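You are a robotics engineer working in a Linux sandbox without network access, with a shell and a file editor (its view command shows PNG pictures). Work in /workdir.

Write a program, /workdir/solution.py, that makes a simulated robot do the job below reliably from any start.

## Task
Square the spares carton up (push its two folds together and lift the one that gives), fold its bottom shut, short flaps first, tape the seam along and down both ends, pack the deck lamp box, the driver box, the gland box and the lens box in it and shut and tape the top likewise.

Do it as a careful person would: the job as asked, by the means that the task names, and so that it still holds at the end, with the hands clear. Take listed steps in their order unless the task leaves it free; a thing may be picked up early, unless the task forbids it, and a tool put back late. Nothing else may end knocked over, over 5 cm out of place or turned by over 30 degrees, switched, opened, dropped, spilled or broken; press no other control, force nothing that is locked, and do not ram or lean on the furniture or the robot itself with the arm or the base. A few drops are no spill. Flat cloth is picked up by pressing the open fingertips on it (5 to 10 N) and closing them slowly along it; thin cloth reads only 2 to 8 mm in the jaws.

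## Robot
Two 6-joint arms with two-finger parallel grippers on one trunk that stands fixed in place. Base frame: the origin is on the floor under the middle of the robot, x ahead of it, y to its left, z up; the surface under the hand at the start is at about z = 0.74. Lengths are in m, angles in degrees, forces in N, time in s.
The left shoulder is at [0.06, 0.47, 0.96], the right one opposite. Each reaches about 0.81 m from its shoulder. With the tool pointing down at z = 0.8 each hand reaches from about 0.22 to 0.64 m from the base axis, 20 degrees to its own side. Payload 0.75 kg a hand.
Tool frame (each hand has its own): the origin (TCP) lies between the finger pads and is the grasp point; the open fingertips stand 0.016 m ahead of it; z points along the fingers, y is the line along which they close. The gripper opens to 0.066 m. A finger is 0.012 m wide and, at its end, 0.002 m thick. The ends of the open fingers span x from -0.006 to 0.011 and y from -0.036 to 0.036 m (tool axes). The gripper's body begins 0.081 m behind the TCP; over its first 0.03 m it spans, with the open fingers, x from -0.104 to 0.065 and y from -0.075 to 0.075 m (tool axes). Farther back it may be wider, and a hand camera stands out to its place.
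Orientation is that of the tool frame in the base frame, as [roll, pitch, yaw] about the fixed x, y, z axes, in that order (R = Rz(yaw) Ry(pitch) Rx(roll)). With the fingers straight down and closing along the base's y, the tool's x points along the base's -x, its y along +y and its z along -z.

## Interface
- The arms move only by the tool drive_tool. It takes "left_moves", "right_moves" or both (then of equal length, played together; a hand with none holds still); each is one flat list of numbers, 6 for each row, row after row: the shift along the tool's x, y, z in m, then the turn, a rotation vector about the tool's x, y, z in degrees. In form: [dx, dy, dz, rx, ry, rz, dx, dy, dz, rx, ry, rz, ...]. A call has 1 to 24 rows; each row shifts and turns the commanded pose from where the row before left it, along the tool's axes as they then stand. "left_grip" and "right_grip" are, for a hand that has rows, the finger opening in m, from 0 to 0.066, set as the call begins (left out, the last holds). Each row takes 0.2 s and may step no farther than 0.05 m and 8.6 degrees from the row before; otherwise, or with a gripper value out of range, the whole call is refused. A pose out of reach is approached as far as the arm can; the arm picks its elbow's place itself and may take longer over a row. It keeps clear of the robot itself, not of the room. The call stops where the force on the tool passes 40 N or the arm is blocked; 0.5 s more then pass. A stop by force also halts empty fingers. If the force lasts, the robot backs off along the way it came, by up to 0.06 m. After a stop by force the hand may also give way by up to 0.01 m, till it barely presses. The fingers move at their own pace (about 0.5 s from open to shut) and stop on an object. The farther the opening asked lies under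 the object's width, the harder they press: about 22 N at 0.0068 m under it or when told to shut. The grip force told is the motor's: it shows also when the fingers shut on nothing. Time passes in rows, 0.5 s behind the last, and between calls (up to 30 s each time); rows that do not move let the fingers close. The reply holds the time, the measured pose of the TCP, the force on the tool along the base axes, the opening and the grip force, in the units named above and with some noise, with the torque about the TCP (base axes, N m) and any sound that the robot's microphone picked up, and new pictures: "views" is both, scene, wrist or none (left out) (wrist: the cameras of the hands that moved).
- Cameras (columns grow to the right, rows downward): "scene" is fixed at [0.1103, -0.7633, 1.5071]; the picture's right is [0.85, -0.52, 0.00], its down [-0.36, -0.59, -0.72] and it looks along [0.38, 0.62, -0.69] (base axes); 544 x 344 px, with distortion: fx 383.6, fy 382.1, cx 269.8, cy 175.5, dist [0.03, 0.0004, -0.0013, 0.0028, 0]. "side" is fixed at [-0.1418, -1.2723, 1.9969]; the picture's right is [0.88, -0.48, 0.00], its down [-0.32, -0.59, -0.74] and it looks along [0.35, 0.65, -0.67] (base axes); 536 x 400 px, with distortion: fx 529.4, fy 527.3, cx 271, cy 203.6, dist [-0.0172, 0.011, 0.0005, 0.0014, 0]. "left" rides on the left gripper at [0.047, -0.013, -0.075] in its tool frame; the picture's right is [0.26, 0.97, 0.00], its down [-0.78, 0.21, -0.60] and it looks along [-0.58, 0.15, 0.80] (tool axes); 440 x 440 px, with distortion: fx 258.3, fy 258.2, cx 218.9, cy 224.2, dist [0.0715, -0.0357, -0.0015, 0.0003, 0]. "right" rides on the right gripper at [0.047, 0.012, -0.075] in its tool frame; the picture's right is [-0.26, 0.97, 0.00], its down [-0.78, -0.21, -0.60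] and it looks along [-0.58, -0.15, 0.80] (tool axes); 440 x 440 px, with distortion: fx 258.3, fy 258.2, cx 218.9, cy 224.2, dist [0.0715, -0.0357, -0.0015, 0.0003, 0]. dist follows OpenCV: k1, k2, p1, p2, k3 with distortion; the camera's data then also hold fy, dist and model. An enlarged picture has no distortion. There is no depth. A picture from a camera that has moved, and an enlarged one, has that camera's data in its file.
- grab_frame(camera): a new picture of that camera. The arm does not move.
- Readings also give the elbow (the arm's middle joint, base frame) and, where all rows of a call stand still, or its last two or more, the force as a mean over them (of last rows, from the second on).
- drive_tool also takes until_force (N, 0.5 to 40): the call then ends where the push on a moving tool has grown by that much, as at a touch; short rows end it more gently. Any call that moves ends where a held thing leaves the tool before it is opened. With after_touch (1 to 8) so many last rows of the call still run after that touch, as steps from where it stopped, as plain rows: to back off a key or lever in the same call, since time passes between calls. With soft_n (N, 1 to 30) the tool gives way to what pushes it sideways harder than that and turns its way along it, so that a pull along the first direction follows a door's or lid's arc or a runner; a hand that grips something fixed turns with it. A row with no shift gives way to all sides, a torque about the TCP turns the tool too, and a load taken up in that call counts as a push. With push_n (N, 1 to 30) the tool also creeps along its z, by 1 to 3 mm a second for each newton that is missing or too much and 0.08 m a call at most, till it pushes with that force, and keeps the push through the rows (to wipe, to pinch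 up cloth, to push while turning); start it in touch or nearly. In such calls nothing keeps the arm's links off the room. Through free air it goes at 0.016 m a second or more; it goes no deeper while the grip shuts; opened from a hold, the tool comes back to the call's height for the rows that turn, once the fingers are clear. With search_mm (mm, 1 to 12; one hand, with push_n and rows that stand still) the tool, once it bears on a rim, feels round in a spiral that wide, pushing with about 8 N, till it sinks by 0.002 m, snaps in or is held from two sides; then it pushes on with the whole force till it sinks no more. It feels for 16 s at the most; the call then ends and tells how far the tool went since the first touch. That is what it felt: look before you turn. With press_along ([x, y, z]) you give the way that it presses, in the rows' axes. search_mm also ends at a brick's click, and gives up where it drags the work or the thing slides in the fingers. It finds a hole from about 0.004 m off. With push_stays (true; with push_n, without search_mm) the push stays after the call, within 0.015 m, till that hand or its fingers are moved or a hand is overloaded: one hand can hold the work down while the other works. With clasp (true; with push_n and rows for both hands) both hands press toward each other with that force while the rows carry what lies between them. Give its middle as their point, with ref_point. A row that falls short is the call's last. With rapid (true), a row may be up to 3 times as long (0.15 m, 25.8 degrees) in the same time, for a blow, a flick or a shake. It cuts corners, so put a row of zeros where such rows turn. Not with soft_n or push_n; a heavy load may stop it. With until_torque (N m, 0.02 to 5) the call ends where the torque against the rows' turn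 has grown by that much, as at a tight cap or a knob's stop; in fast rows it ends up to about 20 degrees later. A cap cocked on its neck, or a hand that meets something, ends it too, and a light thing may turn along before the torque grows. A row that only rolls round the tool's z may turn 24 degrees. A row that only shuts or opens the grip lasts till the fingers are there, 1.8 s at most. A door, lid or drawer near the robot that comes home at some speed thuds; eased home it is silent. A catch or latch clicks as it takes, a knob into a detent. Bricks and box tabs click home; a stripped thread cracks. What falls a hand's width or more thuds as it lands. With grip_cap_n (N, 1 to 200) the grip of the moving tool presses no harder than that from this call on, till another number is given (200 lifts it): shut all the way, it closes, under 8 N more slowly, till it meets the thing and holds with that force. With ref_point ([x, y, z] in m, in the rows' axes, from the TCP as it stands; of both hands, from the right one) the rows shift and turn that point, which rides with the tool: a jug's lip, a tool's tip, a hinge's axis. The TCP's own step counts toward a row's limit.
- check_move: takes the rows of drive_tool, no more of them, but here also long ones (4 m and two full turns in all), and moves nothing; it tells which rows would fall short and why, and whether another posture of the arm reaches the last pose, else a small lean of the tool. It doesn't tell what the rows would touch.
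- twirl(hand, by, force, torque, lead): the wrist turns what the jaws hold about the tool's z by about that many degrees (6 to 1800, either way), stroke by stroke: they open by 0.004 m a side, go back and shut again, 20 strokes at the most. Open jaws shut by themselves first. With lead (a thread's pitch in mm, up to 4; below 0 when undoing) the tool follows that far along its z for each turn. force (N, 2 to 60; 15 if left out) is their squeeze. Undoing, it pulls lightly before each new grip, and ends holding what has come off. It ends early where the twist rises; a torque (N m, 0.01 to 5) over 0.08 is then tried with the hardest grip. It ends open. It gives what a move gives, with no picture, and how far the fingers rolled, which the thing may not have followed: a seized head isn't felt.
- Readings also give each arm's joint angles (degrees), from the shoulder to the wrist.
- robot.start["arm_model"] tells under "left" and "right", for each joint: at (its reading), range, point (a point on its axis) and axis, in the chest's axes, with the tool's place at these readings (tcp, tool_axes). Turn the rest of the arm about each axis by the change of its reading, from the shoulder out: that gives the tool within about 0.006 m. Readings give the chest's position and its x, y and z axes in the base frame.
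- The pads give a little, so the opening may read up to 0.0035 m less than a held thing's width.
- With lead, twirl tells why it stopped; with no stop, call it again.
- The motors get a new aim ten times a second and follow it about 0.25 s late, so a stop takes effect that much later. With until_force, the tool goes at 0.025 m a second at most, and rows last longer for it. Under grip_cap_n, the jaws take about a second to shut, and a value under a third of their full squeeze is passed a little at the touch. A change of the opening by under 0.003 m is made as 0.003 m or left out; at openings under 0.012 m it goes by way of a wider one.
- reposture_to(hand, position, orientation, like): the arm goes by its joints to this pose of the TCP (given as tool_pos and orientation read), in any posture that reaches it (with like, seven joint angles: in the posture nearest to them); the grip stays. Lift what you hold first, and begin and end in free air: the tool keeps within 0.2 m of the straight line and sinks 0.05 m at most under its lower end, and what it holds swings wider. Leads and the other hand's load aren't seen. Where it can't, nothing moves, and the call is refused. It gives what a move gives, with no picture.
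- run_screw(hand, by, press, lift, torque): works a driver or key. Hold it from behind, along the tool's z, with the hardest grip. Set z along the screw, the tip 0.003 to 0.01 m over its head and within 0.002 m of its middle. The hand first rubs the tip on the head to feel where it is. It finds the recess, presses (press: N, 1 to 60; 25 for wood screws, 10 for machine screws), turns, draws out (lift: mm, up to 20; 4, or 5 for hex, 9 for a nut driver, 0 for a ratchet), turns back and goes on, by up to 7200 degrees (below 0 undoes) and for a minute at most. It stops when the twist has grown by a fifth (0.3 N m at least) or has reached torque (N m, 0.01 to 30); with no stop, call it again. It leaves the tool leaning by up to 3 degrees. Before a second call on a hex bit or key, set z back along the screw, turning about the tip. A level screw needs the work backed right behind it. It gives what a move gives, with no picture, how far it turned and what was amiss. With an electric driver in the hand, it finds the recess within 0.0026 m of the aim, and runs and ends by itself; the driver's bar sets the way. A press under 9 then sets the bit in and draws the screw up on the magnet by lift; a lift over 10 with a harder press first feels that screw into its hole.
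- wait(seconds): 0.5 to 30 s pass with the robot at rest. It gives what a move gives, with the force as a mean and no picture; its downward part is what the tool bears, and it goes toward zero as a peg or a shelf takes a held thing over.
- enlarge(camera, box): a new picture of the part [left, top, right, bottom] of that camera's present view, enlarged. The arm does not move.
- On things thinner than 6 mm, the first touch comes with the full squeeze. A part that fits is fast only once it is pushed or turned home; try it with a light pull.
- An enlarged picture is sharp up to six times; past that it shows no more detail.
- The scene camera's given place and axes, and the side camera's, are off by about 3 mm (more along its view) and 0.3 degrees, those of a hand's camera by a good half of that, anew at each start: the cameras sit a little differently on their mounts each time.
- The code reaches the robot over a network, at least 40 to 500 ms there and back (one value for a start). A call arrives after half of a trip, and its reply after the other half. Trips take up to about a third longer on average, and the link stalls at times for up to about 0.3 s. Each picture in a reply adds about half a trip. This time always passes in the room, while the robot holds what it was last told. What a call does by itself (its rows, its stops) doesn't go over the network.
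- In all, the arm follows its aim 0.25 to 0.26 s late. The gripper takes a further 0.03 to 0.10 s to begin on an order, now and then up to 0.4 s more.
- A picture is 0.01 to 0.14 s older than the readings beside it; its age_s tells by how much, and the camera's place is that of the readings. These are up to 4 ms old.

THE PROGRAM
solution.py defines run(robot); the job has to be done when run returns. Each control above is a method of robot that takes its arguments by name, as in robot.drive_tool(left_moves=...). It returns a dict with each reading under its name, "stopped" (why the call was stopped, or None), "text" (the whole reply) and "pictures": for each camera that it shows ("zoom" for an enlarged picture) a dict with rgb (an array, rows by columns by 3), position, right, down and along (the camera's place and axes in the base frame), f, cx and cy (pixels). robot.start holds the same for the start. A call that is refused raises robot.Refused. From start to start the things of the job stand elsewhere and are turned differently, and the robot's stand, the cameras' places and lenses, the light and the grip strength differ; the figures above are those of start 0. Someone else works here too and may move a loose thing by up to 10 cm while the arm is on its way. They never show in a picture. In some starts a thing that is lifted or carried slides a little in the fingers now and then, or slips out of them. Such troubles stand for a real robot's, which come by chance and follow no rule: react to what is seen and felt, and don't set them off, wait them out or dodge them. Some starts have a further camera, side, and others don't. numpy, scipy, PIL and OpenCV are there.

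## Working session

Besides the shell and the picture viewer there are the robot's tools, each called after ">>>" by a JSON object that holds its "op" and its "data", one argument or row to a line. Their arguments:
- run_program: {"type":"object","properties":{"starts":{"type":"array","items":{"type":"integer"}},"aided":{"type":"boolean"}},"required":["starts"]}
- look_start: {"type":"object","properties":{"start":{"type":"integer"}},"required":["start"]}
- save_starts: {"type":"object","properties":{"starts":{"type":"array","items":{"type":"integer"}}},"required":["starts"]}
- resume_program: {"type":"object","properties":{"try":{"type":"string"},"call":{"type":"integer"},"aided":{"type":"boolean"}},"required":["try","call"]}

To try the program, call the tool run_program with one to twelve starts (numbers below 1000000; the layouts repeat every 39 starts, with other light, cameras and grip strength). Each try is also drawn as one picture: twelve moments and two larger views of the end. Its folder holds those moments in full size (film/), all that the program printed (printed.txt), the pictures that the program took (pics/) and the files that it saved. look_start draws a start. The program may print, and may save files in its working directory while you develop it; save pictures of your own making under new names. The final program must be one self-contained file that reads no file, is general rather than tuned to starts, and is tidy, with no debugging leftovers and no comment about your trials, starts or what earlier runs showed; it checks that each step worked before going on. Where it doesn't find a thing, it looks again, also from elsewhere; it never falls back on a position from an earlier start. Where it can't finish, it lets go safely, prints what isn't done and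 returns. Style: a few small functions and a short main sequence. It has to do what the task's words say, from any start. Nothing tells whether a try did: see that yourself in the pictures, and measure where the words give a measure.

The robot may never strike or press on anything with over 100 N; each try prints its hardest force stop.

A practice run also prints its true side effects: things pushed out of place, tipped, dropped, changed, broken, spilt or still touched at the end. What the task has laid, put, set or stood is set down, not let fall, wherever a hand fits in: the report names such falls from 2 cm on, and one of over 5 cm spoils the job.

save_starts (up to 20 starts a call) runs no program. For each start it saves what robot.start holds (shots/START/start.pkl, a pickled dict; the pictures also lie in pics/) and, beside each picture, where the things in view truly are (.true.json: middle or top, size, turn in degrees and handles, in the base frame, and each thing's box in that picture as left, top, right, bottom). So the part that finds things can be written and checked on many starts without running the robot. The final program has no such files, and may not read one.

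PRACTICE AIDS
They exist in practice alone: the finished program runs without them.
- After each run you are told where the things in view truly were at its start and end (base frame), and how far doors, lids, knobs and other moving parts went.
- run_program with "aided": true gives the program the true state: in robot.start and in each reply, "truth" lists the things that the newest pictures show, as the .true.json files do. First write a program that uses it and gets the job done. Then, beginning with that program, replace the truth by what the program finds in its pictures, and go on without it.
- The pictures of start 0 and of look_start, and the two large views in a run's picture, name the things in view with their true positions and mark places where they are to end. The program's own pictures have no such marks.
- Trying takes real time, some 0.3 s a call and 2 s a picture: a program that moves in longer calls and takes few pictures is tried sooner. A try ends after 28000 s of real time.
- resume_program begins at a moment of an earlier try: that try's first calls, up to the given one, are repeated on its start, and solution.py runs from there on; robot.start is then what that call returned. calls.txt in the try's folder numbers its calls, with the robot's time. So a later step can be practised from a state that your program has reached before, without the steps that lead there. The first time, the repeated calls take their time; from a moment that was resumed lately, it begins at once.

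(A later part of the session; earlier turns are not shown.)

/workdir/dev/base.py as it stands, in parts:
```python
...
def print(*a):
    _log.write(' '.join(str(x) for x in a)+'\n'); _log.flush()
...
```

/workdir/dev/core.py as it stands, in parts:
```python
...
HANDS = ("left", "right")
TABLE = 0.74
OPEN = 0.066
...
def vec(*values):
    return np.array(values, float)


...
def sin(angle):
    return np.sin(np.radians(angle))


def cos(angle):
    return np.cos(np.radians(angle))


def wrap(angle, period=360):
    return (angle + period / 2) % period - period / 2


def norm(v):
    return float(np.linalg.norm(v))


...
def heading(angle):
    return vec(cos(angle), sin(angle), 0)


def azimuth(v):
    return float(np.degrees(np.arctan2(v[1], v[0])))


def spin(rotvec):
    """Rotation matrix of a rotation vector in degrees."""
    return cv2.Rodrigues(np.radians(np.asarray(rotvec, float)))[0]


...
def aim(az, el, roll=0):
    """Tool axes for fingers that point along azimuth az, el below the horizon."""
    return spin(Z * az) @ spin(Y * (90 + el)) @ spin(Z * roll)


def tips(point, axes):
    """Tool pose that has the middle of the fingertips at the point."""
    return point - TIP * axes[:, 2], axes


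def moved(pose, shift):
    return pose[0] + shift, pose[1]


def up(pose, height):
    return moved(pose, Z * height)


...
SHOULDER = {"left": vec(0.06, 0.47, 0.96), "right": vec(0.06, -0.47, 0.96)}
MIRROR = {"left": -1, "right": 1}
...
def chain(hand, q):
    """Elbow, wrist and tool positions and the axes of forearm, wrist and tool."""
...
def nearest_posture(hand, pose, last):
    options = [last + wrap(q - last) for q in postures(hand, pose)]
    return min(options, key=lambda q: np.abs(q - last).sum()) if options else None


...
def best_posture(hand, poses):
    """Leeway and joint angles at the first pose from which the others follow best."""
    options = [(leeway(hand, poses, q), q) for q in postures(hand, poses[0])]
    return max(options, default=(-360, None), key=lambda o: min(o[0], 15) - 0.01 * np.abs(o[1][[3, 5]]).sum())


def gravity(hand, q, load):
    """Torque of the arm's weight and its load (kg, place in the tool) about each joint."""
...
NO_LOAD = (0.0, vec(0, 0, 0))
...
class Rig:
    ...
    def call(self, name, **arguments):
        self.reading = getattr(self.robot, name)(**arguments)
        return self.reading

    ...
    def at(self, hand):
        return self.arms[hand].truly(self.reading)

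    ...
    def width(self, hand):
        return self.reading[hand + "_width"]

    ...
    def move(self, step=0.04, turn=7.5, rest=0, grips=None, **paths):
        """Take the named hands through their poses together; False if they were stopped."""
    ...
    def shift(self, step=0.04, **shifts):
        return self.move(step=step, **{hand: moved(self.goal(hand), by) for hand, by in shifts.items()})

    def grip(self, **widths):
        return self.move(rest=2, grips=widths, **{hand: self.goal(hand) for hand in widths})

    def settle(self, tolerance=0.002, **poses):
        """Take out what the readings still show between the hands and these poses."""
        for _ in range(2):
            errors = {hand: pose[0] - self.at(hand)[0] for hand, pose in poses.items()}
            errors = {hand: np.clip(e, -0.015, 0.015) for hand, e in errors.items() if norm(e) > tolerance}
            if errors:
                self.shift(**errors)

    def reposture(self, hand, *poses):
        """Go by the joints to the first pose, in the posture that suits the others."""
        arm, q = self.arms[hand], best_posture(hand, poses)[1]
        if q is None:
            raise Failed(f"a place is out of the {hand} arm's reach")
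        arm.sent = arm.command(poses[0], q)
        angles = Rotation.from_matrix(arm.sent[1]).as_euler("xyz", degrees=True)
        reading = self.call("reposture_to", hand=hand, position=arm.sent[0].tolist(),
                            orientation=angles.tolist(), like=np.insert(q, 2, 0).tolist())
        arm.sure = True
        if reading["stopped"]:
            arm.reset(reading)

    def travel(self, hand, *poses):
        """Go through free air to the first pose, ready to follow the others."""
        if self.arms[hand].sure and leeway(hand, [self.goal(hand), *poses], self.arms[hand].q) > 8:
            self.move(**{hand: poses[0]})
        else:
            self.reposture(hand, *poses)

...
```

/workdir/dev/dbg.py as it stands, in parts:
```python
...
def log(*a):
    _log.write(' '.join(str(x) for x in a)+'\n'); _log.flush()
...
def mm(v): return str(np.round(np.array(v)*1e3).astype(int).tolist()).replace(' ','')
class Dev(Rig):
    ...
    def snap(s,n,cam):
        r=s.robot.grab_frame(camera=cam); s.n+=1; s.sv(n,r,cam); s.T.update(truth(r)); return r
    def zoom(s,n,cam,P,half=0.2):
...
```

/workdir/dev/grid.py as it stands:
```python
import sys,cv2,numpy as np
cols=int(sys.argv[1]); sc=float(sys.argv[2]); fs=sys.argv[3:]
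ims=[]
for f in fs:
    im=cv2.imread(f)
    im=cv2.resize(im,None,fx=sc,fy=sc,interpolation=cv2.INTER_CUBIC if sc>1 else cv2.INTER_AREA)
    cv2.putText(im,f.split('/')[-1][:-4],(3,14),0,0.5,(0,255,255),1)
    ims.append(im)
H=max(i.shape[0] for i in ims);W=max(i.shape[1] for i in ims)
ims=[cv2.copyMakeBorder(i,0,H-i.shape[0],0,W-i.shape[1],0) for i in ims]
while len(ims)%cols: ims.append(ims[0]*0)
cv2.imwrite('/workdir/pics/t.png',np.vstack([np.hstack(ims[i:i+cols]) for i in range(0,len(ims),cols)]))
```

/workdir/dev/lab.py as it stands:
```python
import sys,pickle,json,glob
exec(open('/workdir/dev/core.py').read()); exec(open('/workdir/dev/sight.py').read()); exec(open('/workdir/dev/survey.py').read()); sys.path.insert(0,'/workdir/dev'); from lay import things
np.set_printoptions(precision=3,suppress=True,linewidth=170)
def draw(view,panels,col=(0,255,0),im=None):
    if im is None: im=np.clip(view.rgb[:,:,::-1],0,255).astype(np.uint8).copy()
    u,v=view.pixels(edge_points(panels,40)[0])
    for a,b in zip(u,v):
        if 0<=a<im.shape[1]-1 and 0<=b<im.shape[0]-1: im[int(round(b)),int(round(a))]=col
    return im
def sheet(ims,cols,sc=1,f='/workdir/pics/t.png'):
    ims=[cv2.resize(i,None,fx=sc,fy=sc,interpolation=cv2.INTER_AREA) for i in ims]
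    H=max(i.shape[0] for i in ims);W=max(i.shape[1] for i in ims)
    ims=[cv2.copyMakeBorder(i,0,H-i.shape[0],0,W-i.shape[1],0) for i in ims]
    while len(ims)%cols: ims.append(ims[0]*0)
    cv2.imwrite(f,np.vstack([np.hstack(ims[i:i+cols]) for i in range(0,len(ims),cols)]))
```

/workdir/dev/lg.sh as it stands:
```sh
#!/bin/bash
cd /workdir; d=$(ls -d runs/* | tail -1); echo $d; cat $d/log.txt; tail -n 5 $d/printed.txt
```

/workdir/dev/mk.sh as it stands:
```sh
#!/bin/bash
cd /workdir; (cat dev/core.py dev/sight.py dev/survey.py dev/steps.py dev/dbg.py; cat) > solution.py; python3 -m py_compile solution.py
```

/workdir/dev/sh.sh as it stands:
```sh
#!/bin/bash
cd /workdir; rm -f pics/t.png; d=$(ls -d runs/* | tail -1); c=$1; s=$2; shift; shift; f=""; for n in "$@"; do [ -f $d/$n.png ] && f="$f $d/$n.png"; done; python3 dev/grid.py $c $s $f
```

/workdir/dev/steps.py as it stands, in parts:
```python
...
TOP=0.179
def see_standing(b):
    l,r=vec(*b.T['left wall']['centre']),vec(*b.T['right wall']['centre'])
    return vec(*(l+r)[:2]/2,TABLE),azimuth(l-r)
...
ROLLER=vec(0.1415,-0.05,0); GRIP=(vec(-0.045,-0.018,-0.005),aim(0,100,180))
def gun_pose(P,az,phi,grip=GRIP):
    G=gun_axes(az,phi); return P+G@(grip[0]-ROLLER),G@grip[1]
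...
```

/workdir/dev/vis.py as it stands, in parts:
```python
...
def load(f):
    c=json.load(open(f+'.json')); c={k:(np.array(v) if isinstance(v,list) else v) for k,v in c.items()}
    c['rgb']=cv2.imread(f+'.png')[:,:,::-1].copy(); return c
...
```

```bash
cd /workdir; dev/lg.sh; dev/sh.sh 2 0.7 a b c 2>/dev/null
```

```text
runs/045_start10
resumed 0.0044 ../044_start10/hist.pkl call 144
== long_flaps after call 144 t 303.5
[ 0.4   -0.062  0.74 ] 123.33507963020858
#145 jump(26) L[495,13,1048] e[1,1,1] F[-8,6,-2] w0  | lbf 92 rbf 93 rw 87 c[0.333,-0.102,0.866] y-57 t90
#146 jump(25) R[303,-136,1048] e[0,0,0] F[5,4,2] w0  | lbf 92 rbf 93 rw 87 c[0.333,-0.102,0.866] y-57 t90
#147 L[469,-5,976] e[0,0,-1] F[7,-6,0] w0 R[328,-119,978] e[0,0,0] F[-4,-3,-1] w0  | lbf 92 rbf 93 rw 87 c[0.333,-0.102,0.866] y-57 t90
#148 L[461,-9,975] e[7,5,-1] F[9,-3,-1] w0 R[341,-110,977] e[-2,-1,0] F[-6,-7,0] w0  | bbf 8 fbf 9 lbf 92 rbf 93 rw 87 c[0.335,-0.1,0.866] y-57 t90
#149 L[458,-11,976] e[17,11,5] F[12,-1,2] w0 R[351,-101,973] e[-4,0,1] F[-10,-8,2] w0  | bbf 14 fbf 21 lbf 92 rbf 93 rw 87 c[0.338,-0.098,0.866] y-57 t90
#150 L[452,-16,969] e[20,12,7] F[11,1,2] w0 R[361,-94,966] e[-4,1,2] F[-9,-6,3] w0  | bbf 19 fbf 42 ftf 4 lbf 92 rbf 93 rw 87 c[0.334,-0.101,0.866] y-57 t90
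#151 L[446,-20,961] e[21,13,9] F[7,4,6] w0 R[367,-90,955] e[-5,1,2] F[-9,-8,2] w0  | bbf 24 fbf 61 ftf 6 lbf 92 rbf 93 rw 87 c[0.328,-0.105,0.866] y-57 t90
#152 L[422,-36,926] e[2,0,3] F[2,-1,3] w0 R[378,-85,930] e[1,2,5] F[1,2,6] w0  | bbf 9 fbf 74 ftf 4 lbf 92 rbf 93 rw 87 c[0.291,-0.133,0.866] y-55 t90
#154 wait | bbf 9 fbf 75 ftf 4 lbf 92 rbf 93 rw 87 c[0.291,-0.134,0.866] y-55 t90
#155 L[436,-26,965] e[1,1,-1] F[0,-1,-4] w0 R[362,-96,968] e[1,0,0] F[5,4,-1] w0  | bbf 8 fbf 41 lbf 92 rbf 93 rw 87 c[0.291,-0.134,0.866] y-55 t90
#156 L[459,-11,1038] e[1,0,-5] F[-4,3,-2] w0 R[338,-112,1044] e[0,0,0] F[0,0,-3] w0  | bbf 8 fbf 41 lbf 92 rbf 93 rw 87 c[0.291,-0.134,0.866] y-55 t90
```

View /workdir/pics/t.png

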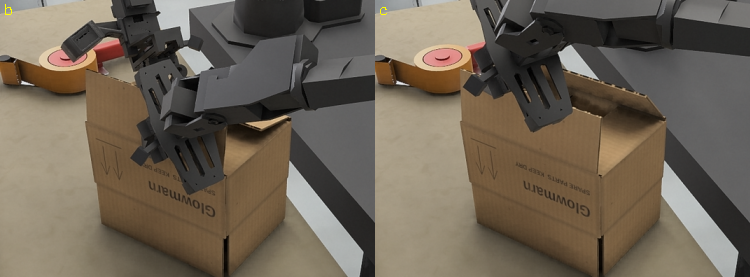

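```bash
cd /workdir; cat > /tmp/a.py <<'E'
exec(open('/workdir/dev/lab.py').read())
D=[];T=[];G=[]
for r in (34,35,38,41,42,43,45):
    f=glob.glob(f'/workdir/runs/0{r}_start10/hist.pkl')[0]
    for e in pickle.load(open(f,'rb')):
        for h in e['used']:
            q=np.array(e['q'][h]); qc=nearest_posture(h,e['arms'][h]['sent'],q)
            if qc is None: continue
            elbow,wrist,point,fore,rolled,tool=chain(h,q); side,root=MIRROR[h],SHOULDER[h]
            axes=[(root,side*Z),(root,fore[:,1]),(elbow,fore[:,1]),(wrist,side*fore[:,2]),(wrist,rolled[:,1]),(wrist,side*tool[:,2])]
            F=np.array(e['F'][h]); 
            T.append([a@(np.cross(point-o,F[:3])+F[3:]) for o,a in axes]); D.append(q-qc); G.append(gravity(h,q,NO_LOAD))
D,T,G=map(np.array,(D,T,G)); print(len(D))
for j in range(6):
    A=np.c_[T[:,j],G[:,j],np.ones(len(D))]
    w=np.ones(len(D))
    for _ in range(5):
        x=np.linalg.lstsq(A*w[:,None],D[:,j]*w,rcond=None)[0]; r=D[:,j]-A@x; w=1/np.sqrt(1+(r/0.1)**2)
    print(j,x,np.median(np.abs(r)).round(3),T[:,j].std().round(2))
E
python3 /tmp/a.py
```

```text
234
0 [ 0.303  0.    -0.025] 0.136 2.3
1 [0.59  0.092 0.728] 0.599 1.63
2 [ 0.261  0.213 -0.341] 0.161 1.75
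3 [0.67  0.702 0.044] 0.159 0.44
4 [0.16  0.445 0.017] 0.286 1.11
5 [ 2.09  -0.    -0.132] 0.197 0.05
```

```bash
cd /workdir; python3 - <<'E'
s=open('dev/core.py').read()
s=s.replace('''    def reposture(self, hand, *poses):''','''    def follow(self, limit=0.035, **paths):
        """Take the hands through their poses against a resistance, leading them by as much as they lag."""
        leads = {hand: np.zeros(3) for hand in paths}
        for poses in zip(*paths.values()):
            poses = dict(zip(paths, poses))
            for _ in range(3):
                if not self.move(step=0.012, turn=4, **{h: moved(poses[h], leads[h]) for h in paths}):
                    return False
                lags = {hand: poses[hand][0] - self.at(hand)[0] for hand in paths}
                for hand, lag in lags.items():
                    leads[hand] = (leads[hand] + lag) * min(1, limit / (norm(leads[hand] + lag) + 1e-9))
                if max(map(norm, lags.values())) < 0.006:
                    break
            else:
                if max(map(norm, lags.values())) > 0.012:
                    return False
        return True

    def reposture(self, hand, *poses):''')
open('dev/core.py','w').write(s)
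E
cat >> dev/steps.py <<'E'
def long_path(h,c,az,station=0,skew=20,el=45):
    side=-MIRROR[h]; t=heading(az); d=-side*heading(az-90); H=c-d*0.076+Z*0.177+t*station
    R=aim(az+180-skew,el,90) if h=='left' else aim(az-skew,el+10,90)
    def P(a,off=0,r=0.052): return tips(H+r*(Z*cos(a)+d*sin(a))+(0.007+off)*(Z*sin(a)-d*cos(a)),R)
    return [up(P(0,0.03),0.07),P(0,0.025)]+[P(a,o) for a,o in ((0,0),(12,0),(25,0),(40,0),(55,0),(72,0),(88,0))]+[P(70),P(45),up(P(30,0.02),0.06)]
def long_flaps(b):
    c,az=see_standing(b); log(c,az)
    P={h:long_path(h,c,az,0) for h in HANDS}
    for h in HANDS: b.travel(h,*P[h])
    b.move(**{h:P[h][1] for h in HANDS})
    log(b.follow(**{h:P[h][2:9] for h in HANDS}))
    b.zoom('b','side',SPOT+Z*0.15,0.25)
    b.call('wait',seconds=3)
    b.move(**{h:P[h][9:11] for h in HANDS},step=0.008,turn=4)
    b.move(**{h:P[h][11:] for h in HANDS})
def gun_frame(b):
    t=b.T['red tape gun']; return vec(*t['centre']),spin(Z*t['yaw'])
def take_gun(b):
    p,G=gun_frame(b); g=(p+G@GRIP[0],G@GRIP[1]); b.mem['gun']=g
    c,az=see_standing(b); t=heading(az)
    work=[gun_pose(c+t*a+Z*(TOP+z),az,phi) for a,z,phi in ((-0.16,0.0,-45),(-0.125,-0.05,-45),(-0.125,0.012,-45),(-0.1,0.012,0),(0.1,0.012,30),(0.125,0.012,60),(0.125,-0.05,60),(0.125,-0.06,35))]
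    b.grip(right=OPEN)
    b.travel('right',up(g,0.1),g,up(g,0.15),*work)
    b.move(right=g,step=0.02); b.settle(right=g)
    b.grip(right=0)
    b.arms['right'].load=(0.43,GRIP[1].T@(vec(0.02,0,0)-GRIP[0]))
    b.move(right=up(g,0.03),step=0.01); log(b.T['red tape gun'])
    b.move(right=up(g,0.2),step=0.02); log(b.T['red tape gun'])
    b.move(right=work[0],step=0.02,turn=5); log(b.T['red tape gun'])
    b.zoom('c','side',c-t*0.15+Z*0.2,0.25); b.snap('d','right')
E
echo "def run(robot): stages(robot,long_flaps,take_gun)" | dev/mk.sh
```

```text
(no output)
```

>>> {"op": "resume_program", "data": {
  "try": "044_start10",
  "call": 143,
  "aided": true
}}

```text
start 10: the program ran to its end; ended at 346 s after 27 calls; force stops 0; side effects: wj gun is still touched; picture: runs/046_start10/film.png
truly, at the start (base frame, m): spares carton middle [0.38, -0.175, 0.742], turned -90.0 degrees; deck lamp box middle [0.283, 0.039, 0.761], turned -50.0 degrees; spares carton inside top [0.335, -0.175, 0.818], turned -90.0 degrees; driver box middle [0.468, 0.174, 0.755], turned -34.0 degrees; gland box middle [0.332, 0.234, 0.756], turned 122.0 degrees; lens box middle [0.59, 0.064, 0.753], turned 79.0 degrees; spares carton left bottom flap middle [0.295, -0.14, 0.748], turned to 0.0 degrees (shut 90.0, open 0.0); spares carton left wall middle [0.38, -0.14, 0.748], turned to 2.0 degrees (shut 90.0, open 0.0); spares carton front bottom flap middle [0.291, -0.175, 0.742], turned to 0.0 degrees (shut 90.0, open 0.0); spares carton left top flap middle [0.465, -0.14, 0.748], turned to 0.0 degrees (shut 90.0, open 0.0); spares carton back bottom flap middle [0.291, -0.325, 0.751], turned to 0.0 degrees (shut 90.0, open 0.0); spares carton front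 top flap middle [0.469, -0.175, 0.742], turned to 0.0 degrees (shut 90.0, open 0.0); spares carton back wall middle [0.38, -0.325, 0.751], turned to 178.0 degrees (shut 90.0, open 0.0); spares carton right bottom flap middle [0.295, -0.36, 0.744], turned to -0.0 degrees (shut 90.0, open 0.0); spares carton right wall middle [0.38, -0.36, 0.744], turned to 2.0 degrees (shut 90.0, open 0.0); spares carton back top flap middle [0.469, -0.325, 0.751], turned to 0.0 degrees (shut 90.0, open 0.0)
truly, at the end (base frame, m): spares carton middle [0.336, -0.1, 0.866], turned -57.0 degrees; deck lamp box middle [0.472, 0.282, 0.761], turned -90.0 degrees; spares carton inside top [0.4, -0.058, 0.911], turned -57.0 degrees; driver box middle [0.382, 0.282, 0.755], turned -91.0 degrees; gland box middle [0.292, 0.28, 0.756], turned 0.0 degrees; lens box middle [0.59, 0.064, 0.753], turned 79.0 degrees; red tape gun middle [0.593, -0.292, 0.982], turned 72.0 degrees; spares carton back bottom flap middle [0.444, -0.035, 0.943], turned to 46.7 degrees (shut 90.0, open 0.0); spares carton front bottom flap middle [0.358, -0.085, 0.944], turned to 45.0 degrees (shut 90.0, open 0.0); spares carton left bottom flap middle [0.36, 0.001, 0.912], turned to 92.3 degrees (shut 90.0, open 0.0); spares carton right bottom flap middle [0.443, -0.121, 0.912], turned to 92.6 degrees (shut 90.0, open 0.0); spares carton back wall middle [0.467, -0.02, 0.866], turned to 92.2 degrees (shut 90.0, open 0.0); spares carton left wall middle [0.34, 0.034, 0.866], turned to 87.8 degrees (shut 90.0, open 0.0); spares carton right wall middle [0.463, -0.153, 0.866], turned to 87.8 degrees (shut 90.0, open 0.0); spares carton back top flap middle [0.466, -0.02, 0.778], turned to 1.5 degrees (shut 90.0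, open 0.0); leaflet middle [0.764, -0.25, 0.873], turned -90.0 degrees
truly, parts that move: spares carton left bottom flap turns from 90 (shut) to 0 (open) degrees: 0 at the start, 0 to 92.3 on the way, 92.3 at the end; spares carton left wall turns from 90 (shut) to 0 (open) degrees: 2 at the start, 2 to 87.8 on the way, 87.8 at the end; spares carton front bottom flap turns from 90 (shut) to 0 (open) degrees: 0 at the start, 0 to 81.3 on the way, 45 at the end; spares carton left top flap turns from 90 (shut) to 0 (open) degrees: 0 at the start, 0 to 0 on the way, -0 at the end; spares carton back bottom flap turns from 90 (shut) to 0 (open) degrees: 0 at the start, 0 to 84.4 on the way, 46.7 at the end; spares carton front top flap turns from 90 (shut) to 0 (open) degrees: 0 at the start, 0 to 2.3 on the way, 1.1 at the end; spares carton back wall turns from 90 (shut) to 0 (open) degrees: 178 at the start, 92.2 to 178 on the way, 92.2 at the end; spares carton right bottom flap turns from 90 (shut) to 0 (open) degrees: -0 at the start, -0 to 92.6 on the way, 92.6 at the end
```

```bash
cd /workdir; dev/lg.sh; dev/sh.sh 3 0.7 a b c d 2>/dev/null
```

```text
runs/046_start10
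resumed 0.0004 ../045_start10/hist.pkl call 144
== long_flaps after call 144 t 303.5
[ 0.4   -0.062  0.74 ] 123.33507963020858
#145 jump(26) L[492,11,1052] e[1,1,2] F[-8,6,-3] w0  | lbf 92 rbf 93 rw 87 c[0.333,-0.102,0.866] y-57 t90
#146 jump(27) R[308,-133,1052] e[1,1,0] F[5,3,1] w0  | lbf 92 rbf 93 rw 87 c[0.333,-0.102,0.866] y-57 t90
#147 L[486,8,983] e[-1,0,3] F[0,0,2] w0 R[312,-131,985] e[1,0,3] F[1,1,2] w0  | lbf 92 rbf 93 rw 87 c[0.333,-0.102,0.866] y-57 t90
#148 L[468,-5,980] e[1,1,-1] F[7,-5,0] w0 R[331,-117,983] e[-1,0,0] F[-6,-4,-2] w0  | lbf 92 rbf 93 rw 87 c[0.334,-0.102,0.866] y-57 t90
#149 L[462,-9,980] e[6,4,-1] F[9,-3,0] w0 R[340,-111,982] e[-2,0,0] F[-6,-5,0] w0  | bbf 6 fbf 8 lbf 92 rbf 93 rw 87 c[0.335,-0.101,0.866] y-57 t90
#150 L[455,-13,983] e[14,9,3] F[11,-2,2] w0 R[349,-104,980] e[-4,0,0] F[-10,-7,1] w0  | bbf 13 fbf 16 lbf 92 rbf 93 rw 87 c[0.336,-0.1,0.866] y-56 t90
#151 L[450,-17,982] e[16,11,7] F[11,-2,3] w0 R[350,-104,980] e[-6,0,0] F[-11,-6,1] w0  | bbf 20 fbf 17 lbf 92 rbf 93 rw 87 c[0.336,-0.1,0.866] y-56 t90
#152 L[433,-28,978] e[13,8,12] F[10,-2,3] w0 R[362,-97,977] e[-5,1,2] F[-9,-6,3] w0  | bbf 39 fbf 32 lbf 92 rbf 93 rw 87 c[0.336,-0.1,0.866] y-56 t90
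#153 L[435,-27,971] e[10,6,10] F[4,2,6] w0 R[363,-97,974] e[-3,2,2] F[-3,-1,5] w0  | bbf 41 fbf 34 lbf 92 rbf 93 rw 87 c[0.336,-0.1,0.866] y-56 t90
#154 L[427,-33,964] e[10,4,10] F[3,1,7] w0 R[370,-92,968] e[-4,2,5] F[-8,-5,4] w0  | bbf 53 fbf 44 lbf 92 rbf 93 rw 87 c[0.336,-0.1,0.866] y-56 t90
#155 L[421,-36,952] e[10,3,11] F[5,0,7] w0 R[379,-86,954] e[-2,3,6] F[-7,-5,5] w0  | bbf 67 fbf 63 lbf 92 rbf 93 rw 87 c[0.336,-0.1,0.866] y-56 t90
#156 L[415,-40,937] e[7,2,11] F[3,0,6] w0 R[382,-84,938] e[-1,3,5] F[-1,0,7] w0  | bbf 82 fbf 80 ftf 2 lbf 92 rbf 93 rw 88 c[0.334,-0.101,0.866] y-56 t90
True
#158 wait | bbf 84 fbf 81 ftf 2 lbf 92 rbf 93 rw 88 c[0.334,-0.101,0.866] y-57 t90
#159 L[435,-27,970] e[1,0,0] F[-1,0,-3] w0 R[365,-96,973] e[1,0,1] F[4,3,0] w0  | bbf 47 fbf 45 lbf 92 rbf 93 rw 88 c[0.336,-0.1,0.866] y-57 t90
#160 L[459,-9,1046] e[1,2,-1] F[-5,6,-2] w0 R[339,-112,1048] e[-1,0,0] F[1,0,-4] w0  | bbf 47 fbf 45 lbf 92 rbf 93 rw 88 c[0.336,-0.1,0.866] y-57 t90
== take_gun after call 160 t 324.9
#161 R[340,-112,1049] e[0,0,0] F[0,0,-3]  | bbf 47 fbf 45 lbf 92 rbf 93 rw 88 c[0.336,-0.1,0.866] y-57 t90
#162 jump(0) R[359,-610,862] e[-4,2,-2] F[-4,2,0]  | bbf 47 fbf 45 lbf 92 rbf 93 rw 88 c[0.336,-0.1,0.866] y-57 t90
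   ! leeway right 0.972353642965686
#163 R[364,-613,765] e[1,-2,1] F[1,0,4]  | bbf 47 fbf 45 lbf 92 rbf 93 rw 88 c[0.336,-0.1,0.866] y-57 t90
#164 R[364,-610,764] e[2,-1,0] F[3,-1,-3]  | bbf 47 fbf 45 lbf 92 rbf 93 rw 88 c[0.336,-0.1,0.866] y-57 t90
#165 R[364,-610,764] e[2,0,0] F[4,-2,1] w22  | bbf 47 fbf 45 lbf 92 rbf 93 rw 88 c[0.336,-0.1,0.866] y-57 t90
   ! leeway right 1.9028487727463812
#166 R[363,-611,794] e[0,0,0] F[-1,0,-7] w22  | bbf 47 fbf 45 lbf 92 rbf 93 rw 88 c[0.336,-0.1,0.866] y-57 t90
{'name': 'red tape gun', 'centre': [0.407, -0.587, 0.792], 'size': [0.307, 0.125, 0.058], 'yaw': 10.0, 'tilt': 9, 'foot_top_z': [0.739, 0.846], 'handles': [[0.319, -0.62, 0.807]]}
   ! leeway right 0.3460001794467189
#167 R[364,-612,963] e[1,0,-1] F[0,-1,-7] w22  | bbf 47 fbf 45 lbf 92 rbf 93 rw 88 c[0.336,-0.1,0.866] y-57 t90
{'name': 'red tape gun', 'centre': [0.409, -0.588, 0.938], 'size': [0.307, 0.125, 0.058], 'yaw': 11.0, 'tilt': 39, 'foot_top_z': [0.817, 1.058], 'handles': [[0.341, -0.618, 0.997]]}
   ! leeway right 0.3460001794467189
#169 R[578,-320,1025] e[-1,-1,-3] F[-5,0,-2] w22  | bbf 47 fbf 45 lbf 92 rbf 93 rw 88 c[0.336,-0.1,0.866] y-57 t90
{'name': 'red tape gun', 'centre': [0.593, -0.292, 0.982], 'size': [0.307, 0.125, 0.058], 'yaw': 71.0, 'tilt': 118, 'foot_top_z': [0.844, 1.12], 'handles': [[0.561, -0.358, 1.043]]}
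```

View /workdir/pics/t.png

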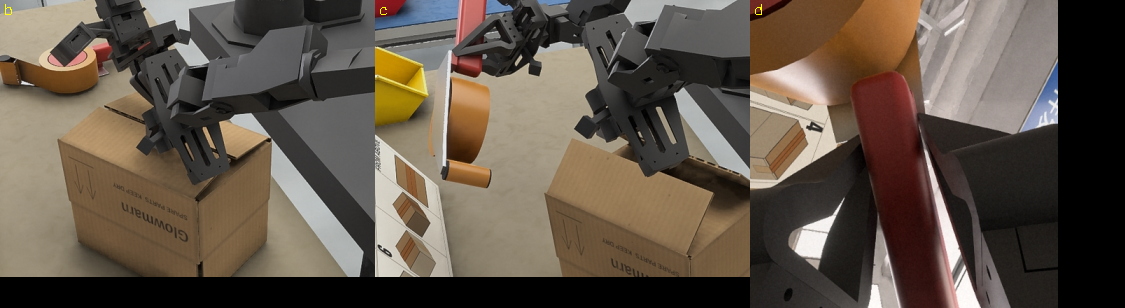

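```bash
cd /workdir; cat >> dev/steps.py <<'E'
def gun_truth(b,prior=None):
    t=b.T['red tape gun']; c=vec(*t['centre']); hp=vec(*t['handles'][0])
    G0=b.mem.get('G',spin(Z*t['yaw'])) if prior is None else prior
    def res(w):
        G=spin(w)@G0
        return np.r_[(c+G@vec(-0.0935,-0.017,0)-hp)/0.0007,(np.degrees(np.arccos(np.clip(G[2,2],-1,1)))-t['tilt'])/0.4,wrap(azimuth(G[:,0])-t['yaw'])*np.hypot(*G[:2,0])/0.4,w/60]
    G=spin(least_squares(res,np.ones(3)).x)@G0
    return c,G
def held(b,quiet=False):
    p,R=b.at('right'); c,G=gun_truth(b,R@b.mem['grip'][1].T)
    g=(G.T@(p-c),G.T@R); b.mem['grip']=g; z=g[1][:,2]
    if not quiet: log('   grip at',mm(g[0]),'el %.0f side %.0f roll %.0f'%(np.degrees(np.arctan2(-z[2],z[0])),np.degrees(np.arcsin(z[1])),np.degrees(np.arcsin(g[1][2,1]))),'roller',mm(c+G@ROLLER),'w %.1f'%(b.width('right')*1e3),b.reading['right_gripper_force'],b.reading['right_ft_torque'])
    return g
def grip_test(b):
    p,G=gun_frame(b); grip=(vec(-0.085,-0.018,-0.003),aim(0,60,0)); b.mem['grip']=grip
    g=(p+G@grip[0],G@grip[1]); yaw=azimuth(G[:,0])
    H=lambda el,side=0:(p+Z*0.3+heading(yaw)*0.0,spin(heading(yaw)*side)@aim(yaw,el))
    b.travel('right',up(g,0.1),g,H(90))
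    b.move(right=g,step=0.02); b.settle(right=g)
    b.grip(right=0); held(b)
    b.arms['right'].load=(0.43,vec(0,0,0.11))
    b.move(right=up(g,0.03),step=0.01); held(b)
    b.move(right=up(g,0.12),step=0.02); held(b)
    b.move(right=H(60),step=0.02); held(b)
    b.move(right=H(90),step=0.02); held(b)
    b.zoom('a','side',H(90)[0]-Z*0.08,0.25); b.snap('b','right')
    for el in (110,130,90):
        b.move(right=H(el),step=0.02); held(b)
    for side in (-45,-80,0,45,0):
        b.move(right=H(90,side),step=0.02); held(b)
    b.zoom('c','side',H(90)[0]-Z*0.08,0.25)
E
echo "def run(robot): stages(robot,grip_test)" | dev/mk.sh; grep -n -B1 reposture runs/046_start10/calls.txt | tail -n 2
```

```text
160-160 326.5 s drive_tool
161:161 330.5 s reposture_to
```

>>> {"op": "resume_program", "data": {
  "try": "046_start10",
  "call": 160,
  "aided": true
}}

```text
start 10: the program ran to its end; ended at 356 s after 19 calls; force stops 0; side effects: wj gun is still touched; picture: runs/047_start10/film.png
truly, at the start (base frame, m): spares carton middle [0.38, -0.175, 0.742], turned -90.0 degrees; deck lamp box middle [0.283, 0.039, 0.761], turned -50.0 degrees; spares carton inside top [0.335, -0.175, 0.818], turned -90.0 degrees; driver box middle [0.468, 0.174, 0.755], turned -34.0 degrees; gland box middle [0.332, 0.234, 0.756], turned 122.0 degrees; lens box middle [0.59, 0.064, 0.753], turned 79.0 degrees; spares carton left bottom flap middle [0.295, -0.14, 0.748], turned to 0.0 degrees (shut 90.0, open 0.0); spares carton left wall middle [0.38, -0.14, 0.748], turned to 2.0 degrees (shut 90.0, open 0.0); spares carton front bottom flap middle [0.291, -0.175, 0.742], turned to 0.0 degrees (shut 90.0, open 0.0); spares carton left top flap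 middle [0.465, -0.14, 0.748], turned to 0.0 degrees (shut 90.0, open 0.0); spares carton back bottom flap middle [0.291, -0.325, 0.751], turned to 0.0 degrees (shut 90.0, open 0.0); spares carton front top flap middle [0.469, -0.175, 0.742], turned to 0.0 degrees (shut 90.0, open 0.0); spares carton back wall middle [0.38, -0.325, 0.751], turned to 178.0 degrees (shut 90.0, open 0.0); spares carton right bottom flap middle [0.295, -0.36, 0.744], turned to -0.0 degrees (shut 90.0, open 0.0); spares carton right wall middle [0.38, -0.36, 0.744], turned to 2.0 degrees (shut 90.0, open 0.0); spares carton back top flap middle [0.469, -0.325, 0.751], turned to 0.0 degrees (shut 90.0, open 0.0)
truly, at the end (base frame, m): spares carton middle [0.336, -0.1, 0.866], turned -57.0 degrees; deck lamp box middle [0.472, 0.282, 0.761], turned -90.0 degrees; spares carton inside top [0.4, -0.058, 0.911], turned -57.0 degrees; driver box middle [0.382, 0.282, 0.755], turned -91.0 degrees; gland box middle [0.292, 0.28, 0.756], turned 0.0 degrees; lens box middle [0.59, 0.064, 0.753], turned 79.0 degrees; spares carton back bottom flap middle [0.444, -0.035, 0.943], turned to 46.7 degrees (shut 90.0, open 0.0); red tape gun middle [0.424, -0.568, 0.977], turned 13.0 degrees; spares carton front bottom flap middle [0.358, -0.085, 0.944], turned to 45.0 degrees (shut 90.0, open 0.0); spares carton left bottom flap middle [0.36, 0.001, 0.912], turned to 92.3 degrees (shut 90.0, open 0.0); spares carton right bottom flap middle [0.443, -0.121, 0.912], turned to 92.6 degrees (shut 90.0, open 0.0); spares carton back wall middle [0.467, -0.02, 0.866], turned to 92.2 degrees (shut 90.0, open 0.0); spares carton left wall middle [0.34, 0.034, 0.866], turned to 87.8 degrees (shut 90.0, open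 0.0); spares carton right wall middle [0.463, -0.153, 0.866], turned to 87.8 degrees (shut 90.0, open 0.0); spares carton back top flap middle [0.466, -0.02, 0.778], turned to 1.5 degrees (shut 90.0, open 0.0); spares carton left top flap middle [0.34, 0.034, 0.782], turned to -0.0 degrees (shut 90.0, open 0.0)
truly, parts that move: spares carton left bottom flap turns from 90 (shut) to 0 (open) degrees: 0 at the start, 0 to 92.3 on the way, 92.3 at the end; spares carton left wall turns from 90 (shut) to 0 (open) degrees: 2 at the start, 2 to 87.8 on the way, 87.8 at the end; spares carton front bottom flap turns from 90 (shut) to 0 (open) degrees: 0 at the start, 0 to 81.3 on the way, 45 at the end; spares carton left top flap turns from 90 (shut) to 0 (open) degrees: 0 at the start, 0 to 0 on the way, -0 at the end; spares carton back bottom flap turns from 90 (shut) to 0 (open) degrees: 0 at the start, 0 to 84.4 on the way, 46.7 at the end; spares carton front top flap turns from 90 (shut) to 0 (open) degrees: 0 at the start, 0 to 2.3 on the way, 1.1 at the end; spares carton back wall turns from 90 (shut) to 0 (open) degrees: 178 at the start, 92.2 to 178 on the way, 92.2 at the end; spares carton right bottom flap turns from 90 (shut) to 0 (open) degrees: -0 at the start, -0 to 92.6 on the way, 92.6 at the end
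```

```bash
cd /workdir; sed -i 's/cat $d\/log.txt;/cat $d\/log.txt | awk -F"|" '"'"'{if(NF>1 \&\& $2==p) print $1; else print; if(NF>1)p=$2}'"'"';/' dev/lg.sh; dev/lg.sh; dev/sh.sh 3 0.7 a b c d 2>/dev/null
```

```text
runs/047_start10
resumed 0.0009 ../046_start10/hist.pkl call 161
== grip_test after call 161 t 326.5
#162 R[324,-618,866] e[1,0,0] F[-3,2,0]  | bbf 47 fbf 45 lbf 92 rbf 93 rw 88 c[0.336,-0.1,0.866] y-57 t90
#163 R[324,-620,767] e[1,-2,1] F[0,0,1]  
#164 R[323,-619,765] e[0,-2,0] F[0,-1,1]  
#165 R[323,-618,765] e[0,-1,0] F[1,-1,4] w22  
   grip at [-86,-17,-4] el 60 side -0 roll -0 roller [552,-611,769] w 21.5 32.1 [0.0, 0.08, 0.11]
#166 R[323,-619,795] e[-1,0,-1] F[0,2,-7] w22  
   grip at [-87,-17,-4] el 53 side 1 roll 1 roller [552,-610,772] w 21.7 32.4 [-0.27, 0.35, -0.09]
#167 R[323,-620,886] e[0,-2,0] F[1,0,-8] w22  
   grip at [-91,-17,-9] el 27 side -1 roll -2 roller [526,-616,765] w 21.7 32.0 [-0.21, 0.2, -0.1]
#168 R[404,-587,1069] e[0,-1,0] F[-4,1,-6] w22  
   grip at [-93,-15,-20] el -13 side -0 roll -1 roller [496,-604,850] w 21.7 32.1 [-0.18, 0.02, -0.03]
#169 R[404,-587,1069] e[0,-1,0] F[-5,2,-6] w22  
   grip at [-89,-16,-21] el -13 side 0 roll -2 roller [377,-626,839] w 21.7 31.6 [-0.09, -0.22, -0.01]
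#172 R[404,-587,1069] e[0,-1,0] F[-6,1,-7] w22  
   grip at [-88,-14,-20] el -12 side -0 roll 2 roller [309,-640,863] w 21.7 32.0 [-0.06, -0.34, 0.02]
   ! leeway right -3.484595903779848
#173 R[406,-589,1065] e[2,-3,-4] F[-9,1,-9] w22  
   grip at [-88,-14,-18] el 4 side -0 roll 1 roller [302,-646,866] w 21.7 32.4 [-0.21, -1.18, 0.35]
   ! leeway right -3.484595903779848
#174 R[404,-587,1068] e[0,-1,-1] F[6,-1,-2] w22  
   grip at [-92,-14,-17] el 4 side -1 roll -0 roller [447,-614,837] w 21.7 31.5 [-0.12, 0.16, -0.01]
#175 R[404,-587,1067] e[0,-1,-2] F[5,0,-2] w22  
   grip at [-94,-16,-17] el 4 side -1 roll -0 roller [473,-765,922] w 21.7 31.9 [0.27, 0.23, -0.1]
#176 R[403,-586,1068] e[-1,0,-1] F[0,-1,-1] w22  
   grip at [-95,-17,-17] el 5 side -2 roll 0 roller [481,-813,1054] w 21.7 32.1 [0.57, 0.18, 0.09]
#177 R[403,-587,1067] e[-1,-1,-2] F[-4,1,-6] w22  
   grip at [-91,-15,-17] el 4 side -1 roll -1 roller [445,-612,836] w 21.7 32.5 [-0.16, -0.03, -0.01]
#178 R[403,-587,1068] e[-1,-1,-1] F[-5,4,-7] w22  
   grip at [-90,-15,-18] el 3 side -0 roll -0 roller [412,-444,882] w 21.7 32.0 [-0.54, -0.07, -0.07]
#179 R[403,-587,1068] e[-1,-1,-1] F[6,-3,-2] w22  
   grip at [-92,-15,-17] el 3 side -0 roll -2 roller [441,-615,835] w 21.7 32.2 [-0.08, 0.15, 0.0]
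```

View /workdir/pics/t.png

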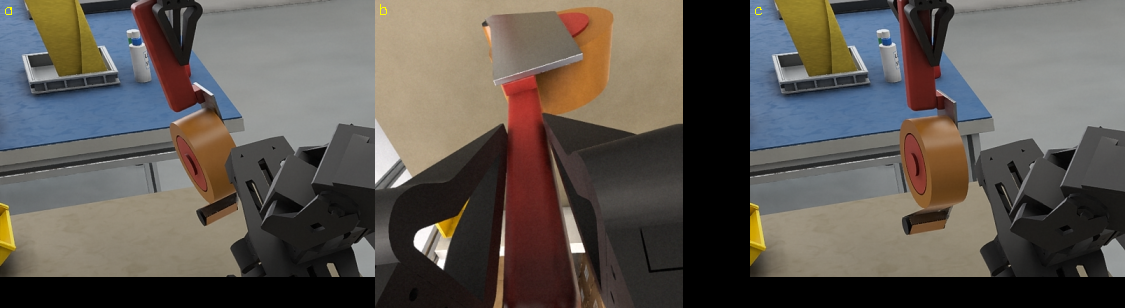

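```bash
cd /workdir; cat >> dev/steps.py <<'E'
def gun_grip(x,el,roll,z=-0.012): return tips(vec(x,-0.018,z),aim(0,el,roll))
E
cat > /tmp/a.py <<'E'
exec(open('/workdir/dev/lab.py').read()); exec(open('/workdir/dev/steps.py').read())
for az,cx,cy in ((123,0.4,-0.062),(120,0.36,-0.08),(120,0.36,-0.13),(135,0.36,-0.1),(135,0.38,-0.15),(150,0.38,-0.15)):
  c=vec(cx,cy,TABLE); t=heading(az); print(az,c[:2])
  for x in (-0.078,-0.04):
   for roll in (0,180):
    o=[]
    for el in (30,45,60,75,90):
      g=gun_grip(x,el,roll); m=[]
      for top in (0.18,0.105):
        gp=[gun_pose(c+t*a+Z*(top+z),az,phi,g) for a,z,phi in ((-0.125,-0.05,-25),(-0.125,0.012,-25),(-0.1,0.012,0),(0.1,0.012,30),(0.125,0.012,55),(0.125,-0.05,55),(0.125,-0.06,35))]
        m.append(int(best_posture('right',gp)[0]))
      o.append(min(m))
    print('  ',x,roll,o)
E
python3 /tmp/a.py
```

```text
123 [ 0.4   -0.062]
   -0.078 0 [-360, -360, -360, -360, -87]
   -0.078 180 [-360, -360, -360, -360, 17]
   -0.04 0 [-360, -360, -360, -102, -81]
   -0.04 180 [-360, -360, -360, -19, 19]
120 [ 0.36 -0.08]
   -0.078 0 [-360, -360, -360, -360, -88]
   -0.078 180 [-360, -360, -360, -360, 17]
   -0.04 0 [-360, -360, -360, -103, -84]
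   -0.04 180 [-360, -360, -360, -14, 19]
120 [ 0.36 -0.13]
   -0.078 0 [-360, -360, -360, -98, -84]
   -0.078 180 [-360, -360, -360, -34, 16]
   -0.04 0 [-360, -360, -80, -100, -80]
   -0.04 180 [-360, -360, -21, -47, 19]
135 [ 0.36 -0.1 ]
   -0.078 0 [-360, -360, -73, -91, -75]
   -0.078 180 [-360, -360, 10, -45, 18]
   -0.04 0 [-360, -61, -81, -94, -69]
   -0.04 180 [-360, 21, -10, -28, 21]
135 [ 0.38 -0.15]
   -0.078 0 [-360, -60, -79, -87, -70]
   -0.078 180 [-360, 22, 7, -53, 17]
   -0.04 0 [-51, -65, -87, -91, -64]
   -0.04 180 [21, 20, -21, -28, 20]
150 [ 0.38 -0.15]
   -0.078 0 [-360, -360, -86, -75, -55]
   -0.078 180 [-360, -360, 2, -23, 17]
   -0.04 0 [-360, -69, -96, -78, -46]
   -0.04 180 [-360, 19, -46, -17, 20]
```

```bash
cd /workdir; cat >> dev/steps.py <<'E'
def grip_el(g): return np.degrees(np.arctan2(-g[1][2,2],g[1][0,2]))
def take_gun(b):
    p,G=gun_frame(b); grip=gun_grip(-0.04,95,180,-0.024); g=(p+G@grip[0],G@grip[1]); b.mem['gun']=g; b.mem['grip']=grip
    c,az=see_standing(b); t=heading(az)
    work=[gun_pose(c+t*a+Z*(TOP+z),az,phi,grip) for a,z,phi in ((-0.2,0.0,0),(-0.125,-0.05,-25),(-0.125,0.012,-25),(-0.1,0.012,0),(0.1,0.012,30),(0.125,0.012,55),(0.125,-0.05,55),(0.125,-0.06,35))]
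    b.travel('right',up(g,0.1),g,up(g,0.2),*work)
    b.move(right=g,step=0.02); b.settle(right=g)
    b.grip(right=0); held(b)
    b.arms['right'].load=(0.43,grip[1].T@(vec(0.02,0,0)-grip[0]))
    b.move(right=up(g,0.03),step=0.01); held(b)
    b.move(right=up(g,0.2),step=0.02); held(b)
    b.move(right=work[0],step=0.02,turn=5); held(b)
    for extra in (15,25,35,45):
        b.move(right=gun_pose(c-t*0.2+Z*TOP,az,0,gun_grip(-0.04,95+extra,180,-0.024)))
        if grip_el(held(b))>88: break
    b.move(right=gun_pose(c-t*0.2+Z*TOP,az,0,b.mem['grip'])); held(b)
def hold_pose(c,az,station,z): return tips(c+heading(az)*station+Z*(TOP+z),aim(az+180,45))
def hold(b):
    c,az=see_standing(b)
    b.grip(left=OPEN); b.travel('left',hold_pose(c,az,0.07,0.1),hold_pose(c,az,0.07,0))
    b.move(left=hold_pose(c,az,0.07,0.05)); 
    log(b.follow(left=[hold_pose(c,az,0.07,z) for z in (0.035,0.02,0.008,0.002)]))
    b.shift(left=-Z*0.005)
    b.zoom('a','side',c-heading(az)*0.1+Z*0.2,0.25); b.snap('b','right'); b.snap('c','left')
E
echo "def run(robot): stages(robot,take_gun,hold)" | dev/mk.sh
```

```text
(no output)
```

>>> {"op": "resume_program", "data": {
  "try": "046_start10",
  "call": 160,
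  "aided": true
}}

```text
start 10: the program ran to its end; ended at 355 s after 25 calls; force stops 0; side effects: wj carton back bottom is still touched; wj carton front bottom is still touched; wj gun is still touched; picture: runs/048_start10/film.png
truly, at the start (base frame, m): spares carton middle [0.38, -0.175, 0.742], turned -90.0 degrees; deck lamp box middle [0.283, 0.039, 0.761], turned -50.0 degrees; spares carton inside top [0.335, -0.175, 0.818], turned -90.0 degrees; driver box middle [0.468, 0.174, 0.755], turned -34.0 degrees; gland box middle [0.332, 0.234, 0.756], turned 122.0 degrees; lens box middle [0.59, 0.064, 0.753], turned 79.0 degrees; spares carton left bottom flap middle [0.295, -0.14, 0.748], turned to 0.0 degrees (shut 90.0, open 0.0); spares carton left wall middle [0.38, -0.14, 0.748], turned to 2.0 degrees (shut 90.0, open 0.0); spares carton front bottom flap middle [0.291, -0.175, 0.742], turned to 0.0 degrees (shut 90.0, open 0.0); spares carton left top flap middle [0.465, -0.14, 0.748], turned to 0.0 degrees (shut 90.0, open 0.0); spares carton back bottom flap middle [0.291, -0.325, 0.751], turned to 0.0 degrees (shut 90.0, open 0.0); spares carton front top flap middle [0.469, -0.175, 0.742], turned to 0.0 degrees (shut 90.0, open 0.0); spares carton back wall middle [0.38, -0.325, 0.751], turned to 178.0 degrees (shut 90.0, open 0.0); spares carton right bottom flap middle [0.295, -0.36, 0.744], turned to -0.0 degrees (shut 90.0, open 0.0); spares carton right wall middle [0.38, -0.36, 0.744], turned to 2.0 degrees (shut 90.0, open 0.0); spares carton back top flap middle [0.469, -0.325, 0.751], turned to 0.0 degrees (shut 90.0, open 0.0)
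truly, at the end (base frame, m): spares carton middle [0.336, -0.1, 0.866], turned -56.0 degrees; deck lamp box middle [0.472, 0.282, 0.761], turned -90.0 degrees; spares carton inside top [0.4, -0.057, 0.911], turned -56.0 degrees; driver box middle [0.382, 0.282, 0.755], turned -91.0 degrees; gland box middle [0.292, 0.28, 0.756], turned 0.0 degrees; lens box middle [0.59, 0.064, 0.753], turned 79.0 degrees; spares carton left bottom flap middle [0.36, 0.001, 0.912], turned to 92.3 degrees (shut 90.0, open 0.0); red tape gun middle [0.473, -0.503, 0.986], turned -8.0 degrees; spares carton left wall middle [0.34, 0.034, 0.866], turned to 87.7 degrees (shut 90.0, open 0.0); spares carton front bottom flap middle [0.368, -0.079, 0.917], turned to 90.3 degrees (shut 90.0, open 0.0); spares carton back bottom flap middle [0.435, -0.041, 0.917], turned to 90.4 degrees (shut 90.0, open 0.0); spares carton back wall middle [0.467, -0.02, 0.866], turned to 92.3 degrees (shut 90.0, open 0.0); spares carton right bottom flap middle [0.443, -0.12, 0.911], turned to 92.6 degrees (shut 90.0, open 0.0); spares carton left top flap middle [0.34, 0.034, 0.781], turned to -0.0 degrees (shut 90.0, open 0.0); spares carton front top flap middle [0.336, -0.099, 0.778], turned to 0.9 degrees (shut 90.0, open 0.0); spares carton back top flap middle [0.466, -0.02, 0.778], turned to 1.7 degrees (shut 90.0, open 0.0)
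truly, parts that move: spares carton left bottom flap turns from 90 (shut) to 0 (open) degrees: 0 at the start, 0 to 92.3 on the way, 92.3 at the end; spares carton left wall turns from 90 (shut) to 0 (open) degrees: 2 at the start, 2 to 87.8 on the way, 87.7 at the end; spares carton front bottom flap turns from 90 (shut) to 0 (open) degrees: 0 at the start, 0 to 90.3 on the way, 90.3 at the end; spares carton left top flap turns from 90 (shut) to 0 (open) degrees: 0 at the start, 0 to 0 on the way, -0 at the end; spares carton back bottom flap turns from 90 (shut) to 0 (open) degrees: 0 at the start, 0 to 90.4 on the way, 90.4 at the end; spares carton front top flap turns from 90 (shut) to 0 (open) degrees: 0 at the start, 0 to 1.2 on the way, 0.9 at the end; spares carton back wall turns from 90 (shut) to 0 (open) degrees: 178 at the start, 92.2 to 178 on the way, 92.3 at the end; spares carton right bottom flap turns from 90 (shut) to 0 (open) degrees: -0 at the start, -0 to 92.6 on the way, 92.6 at the end
```

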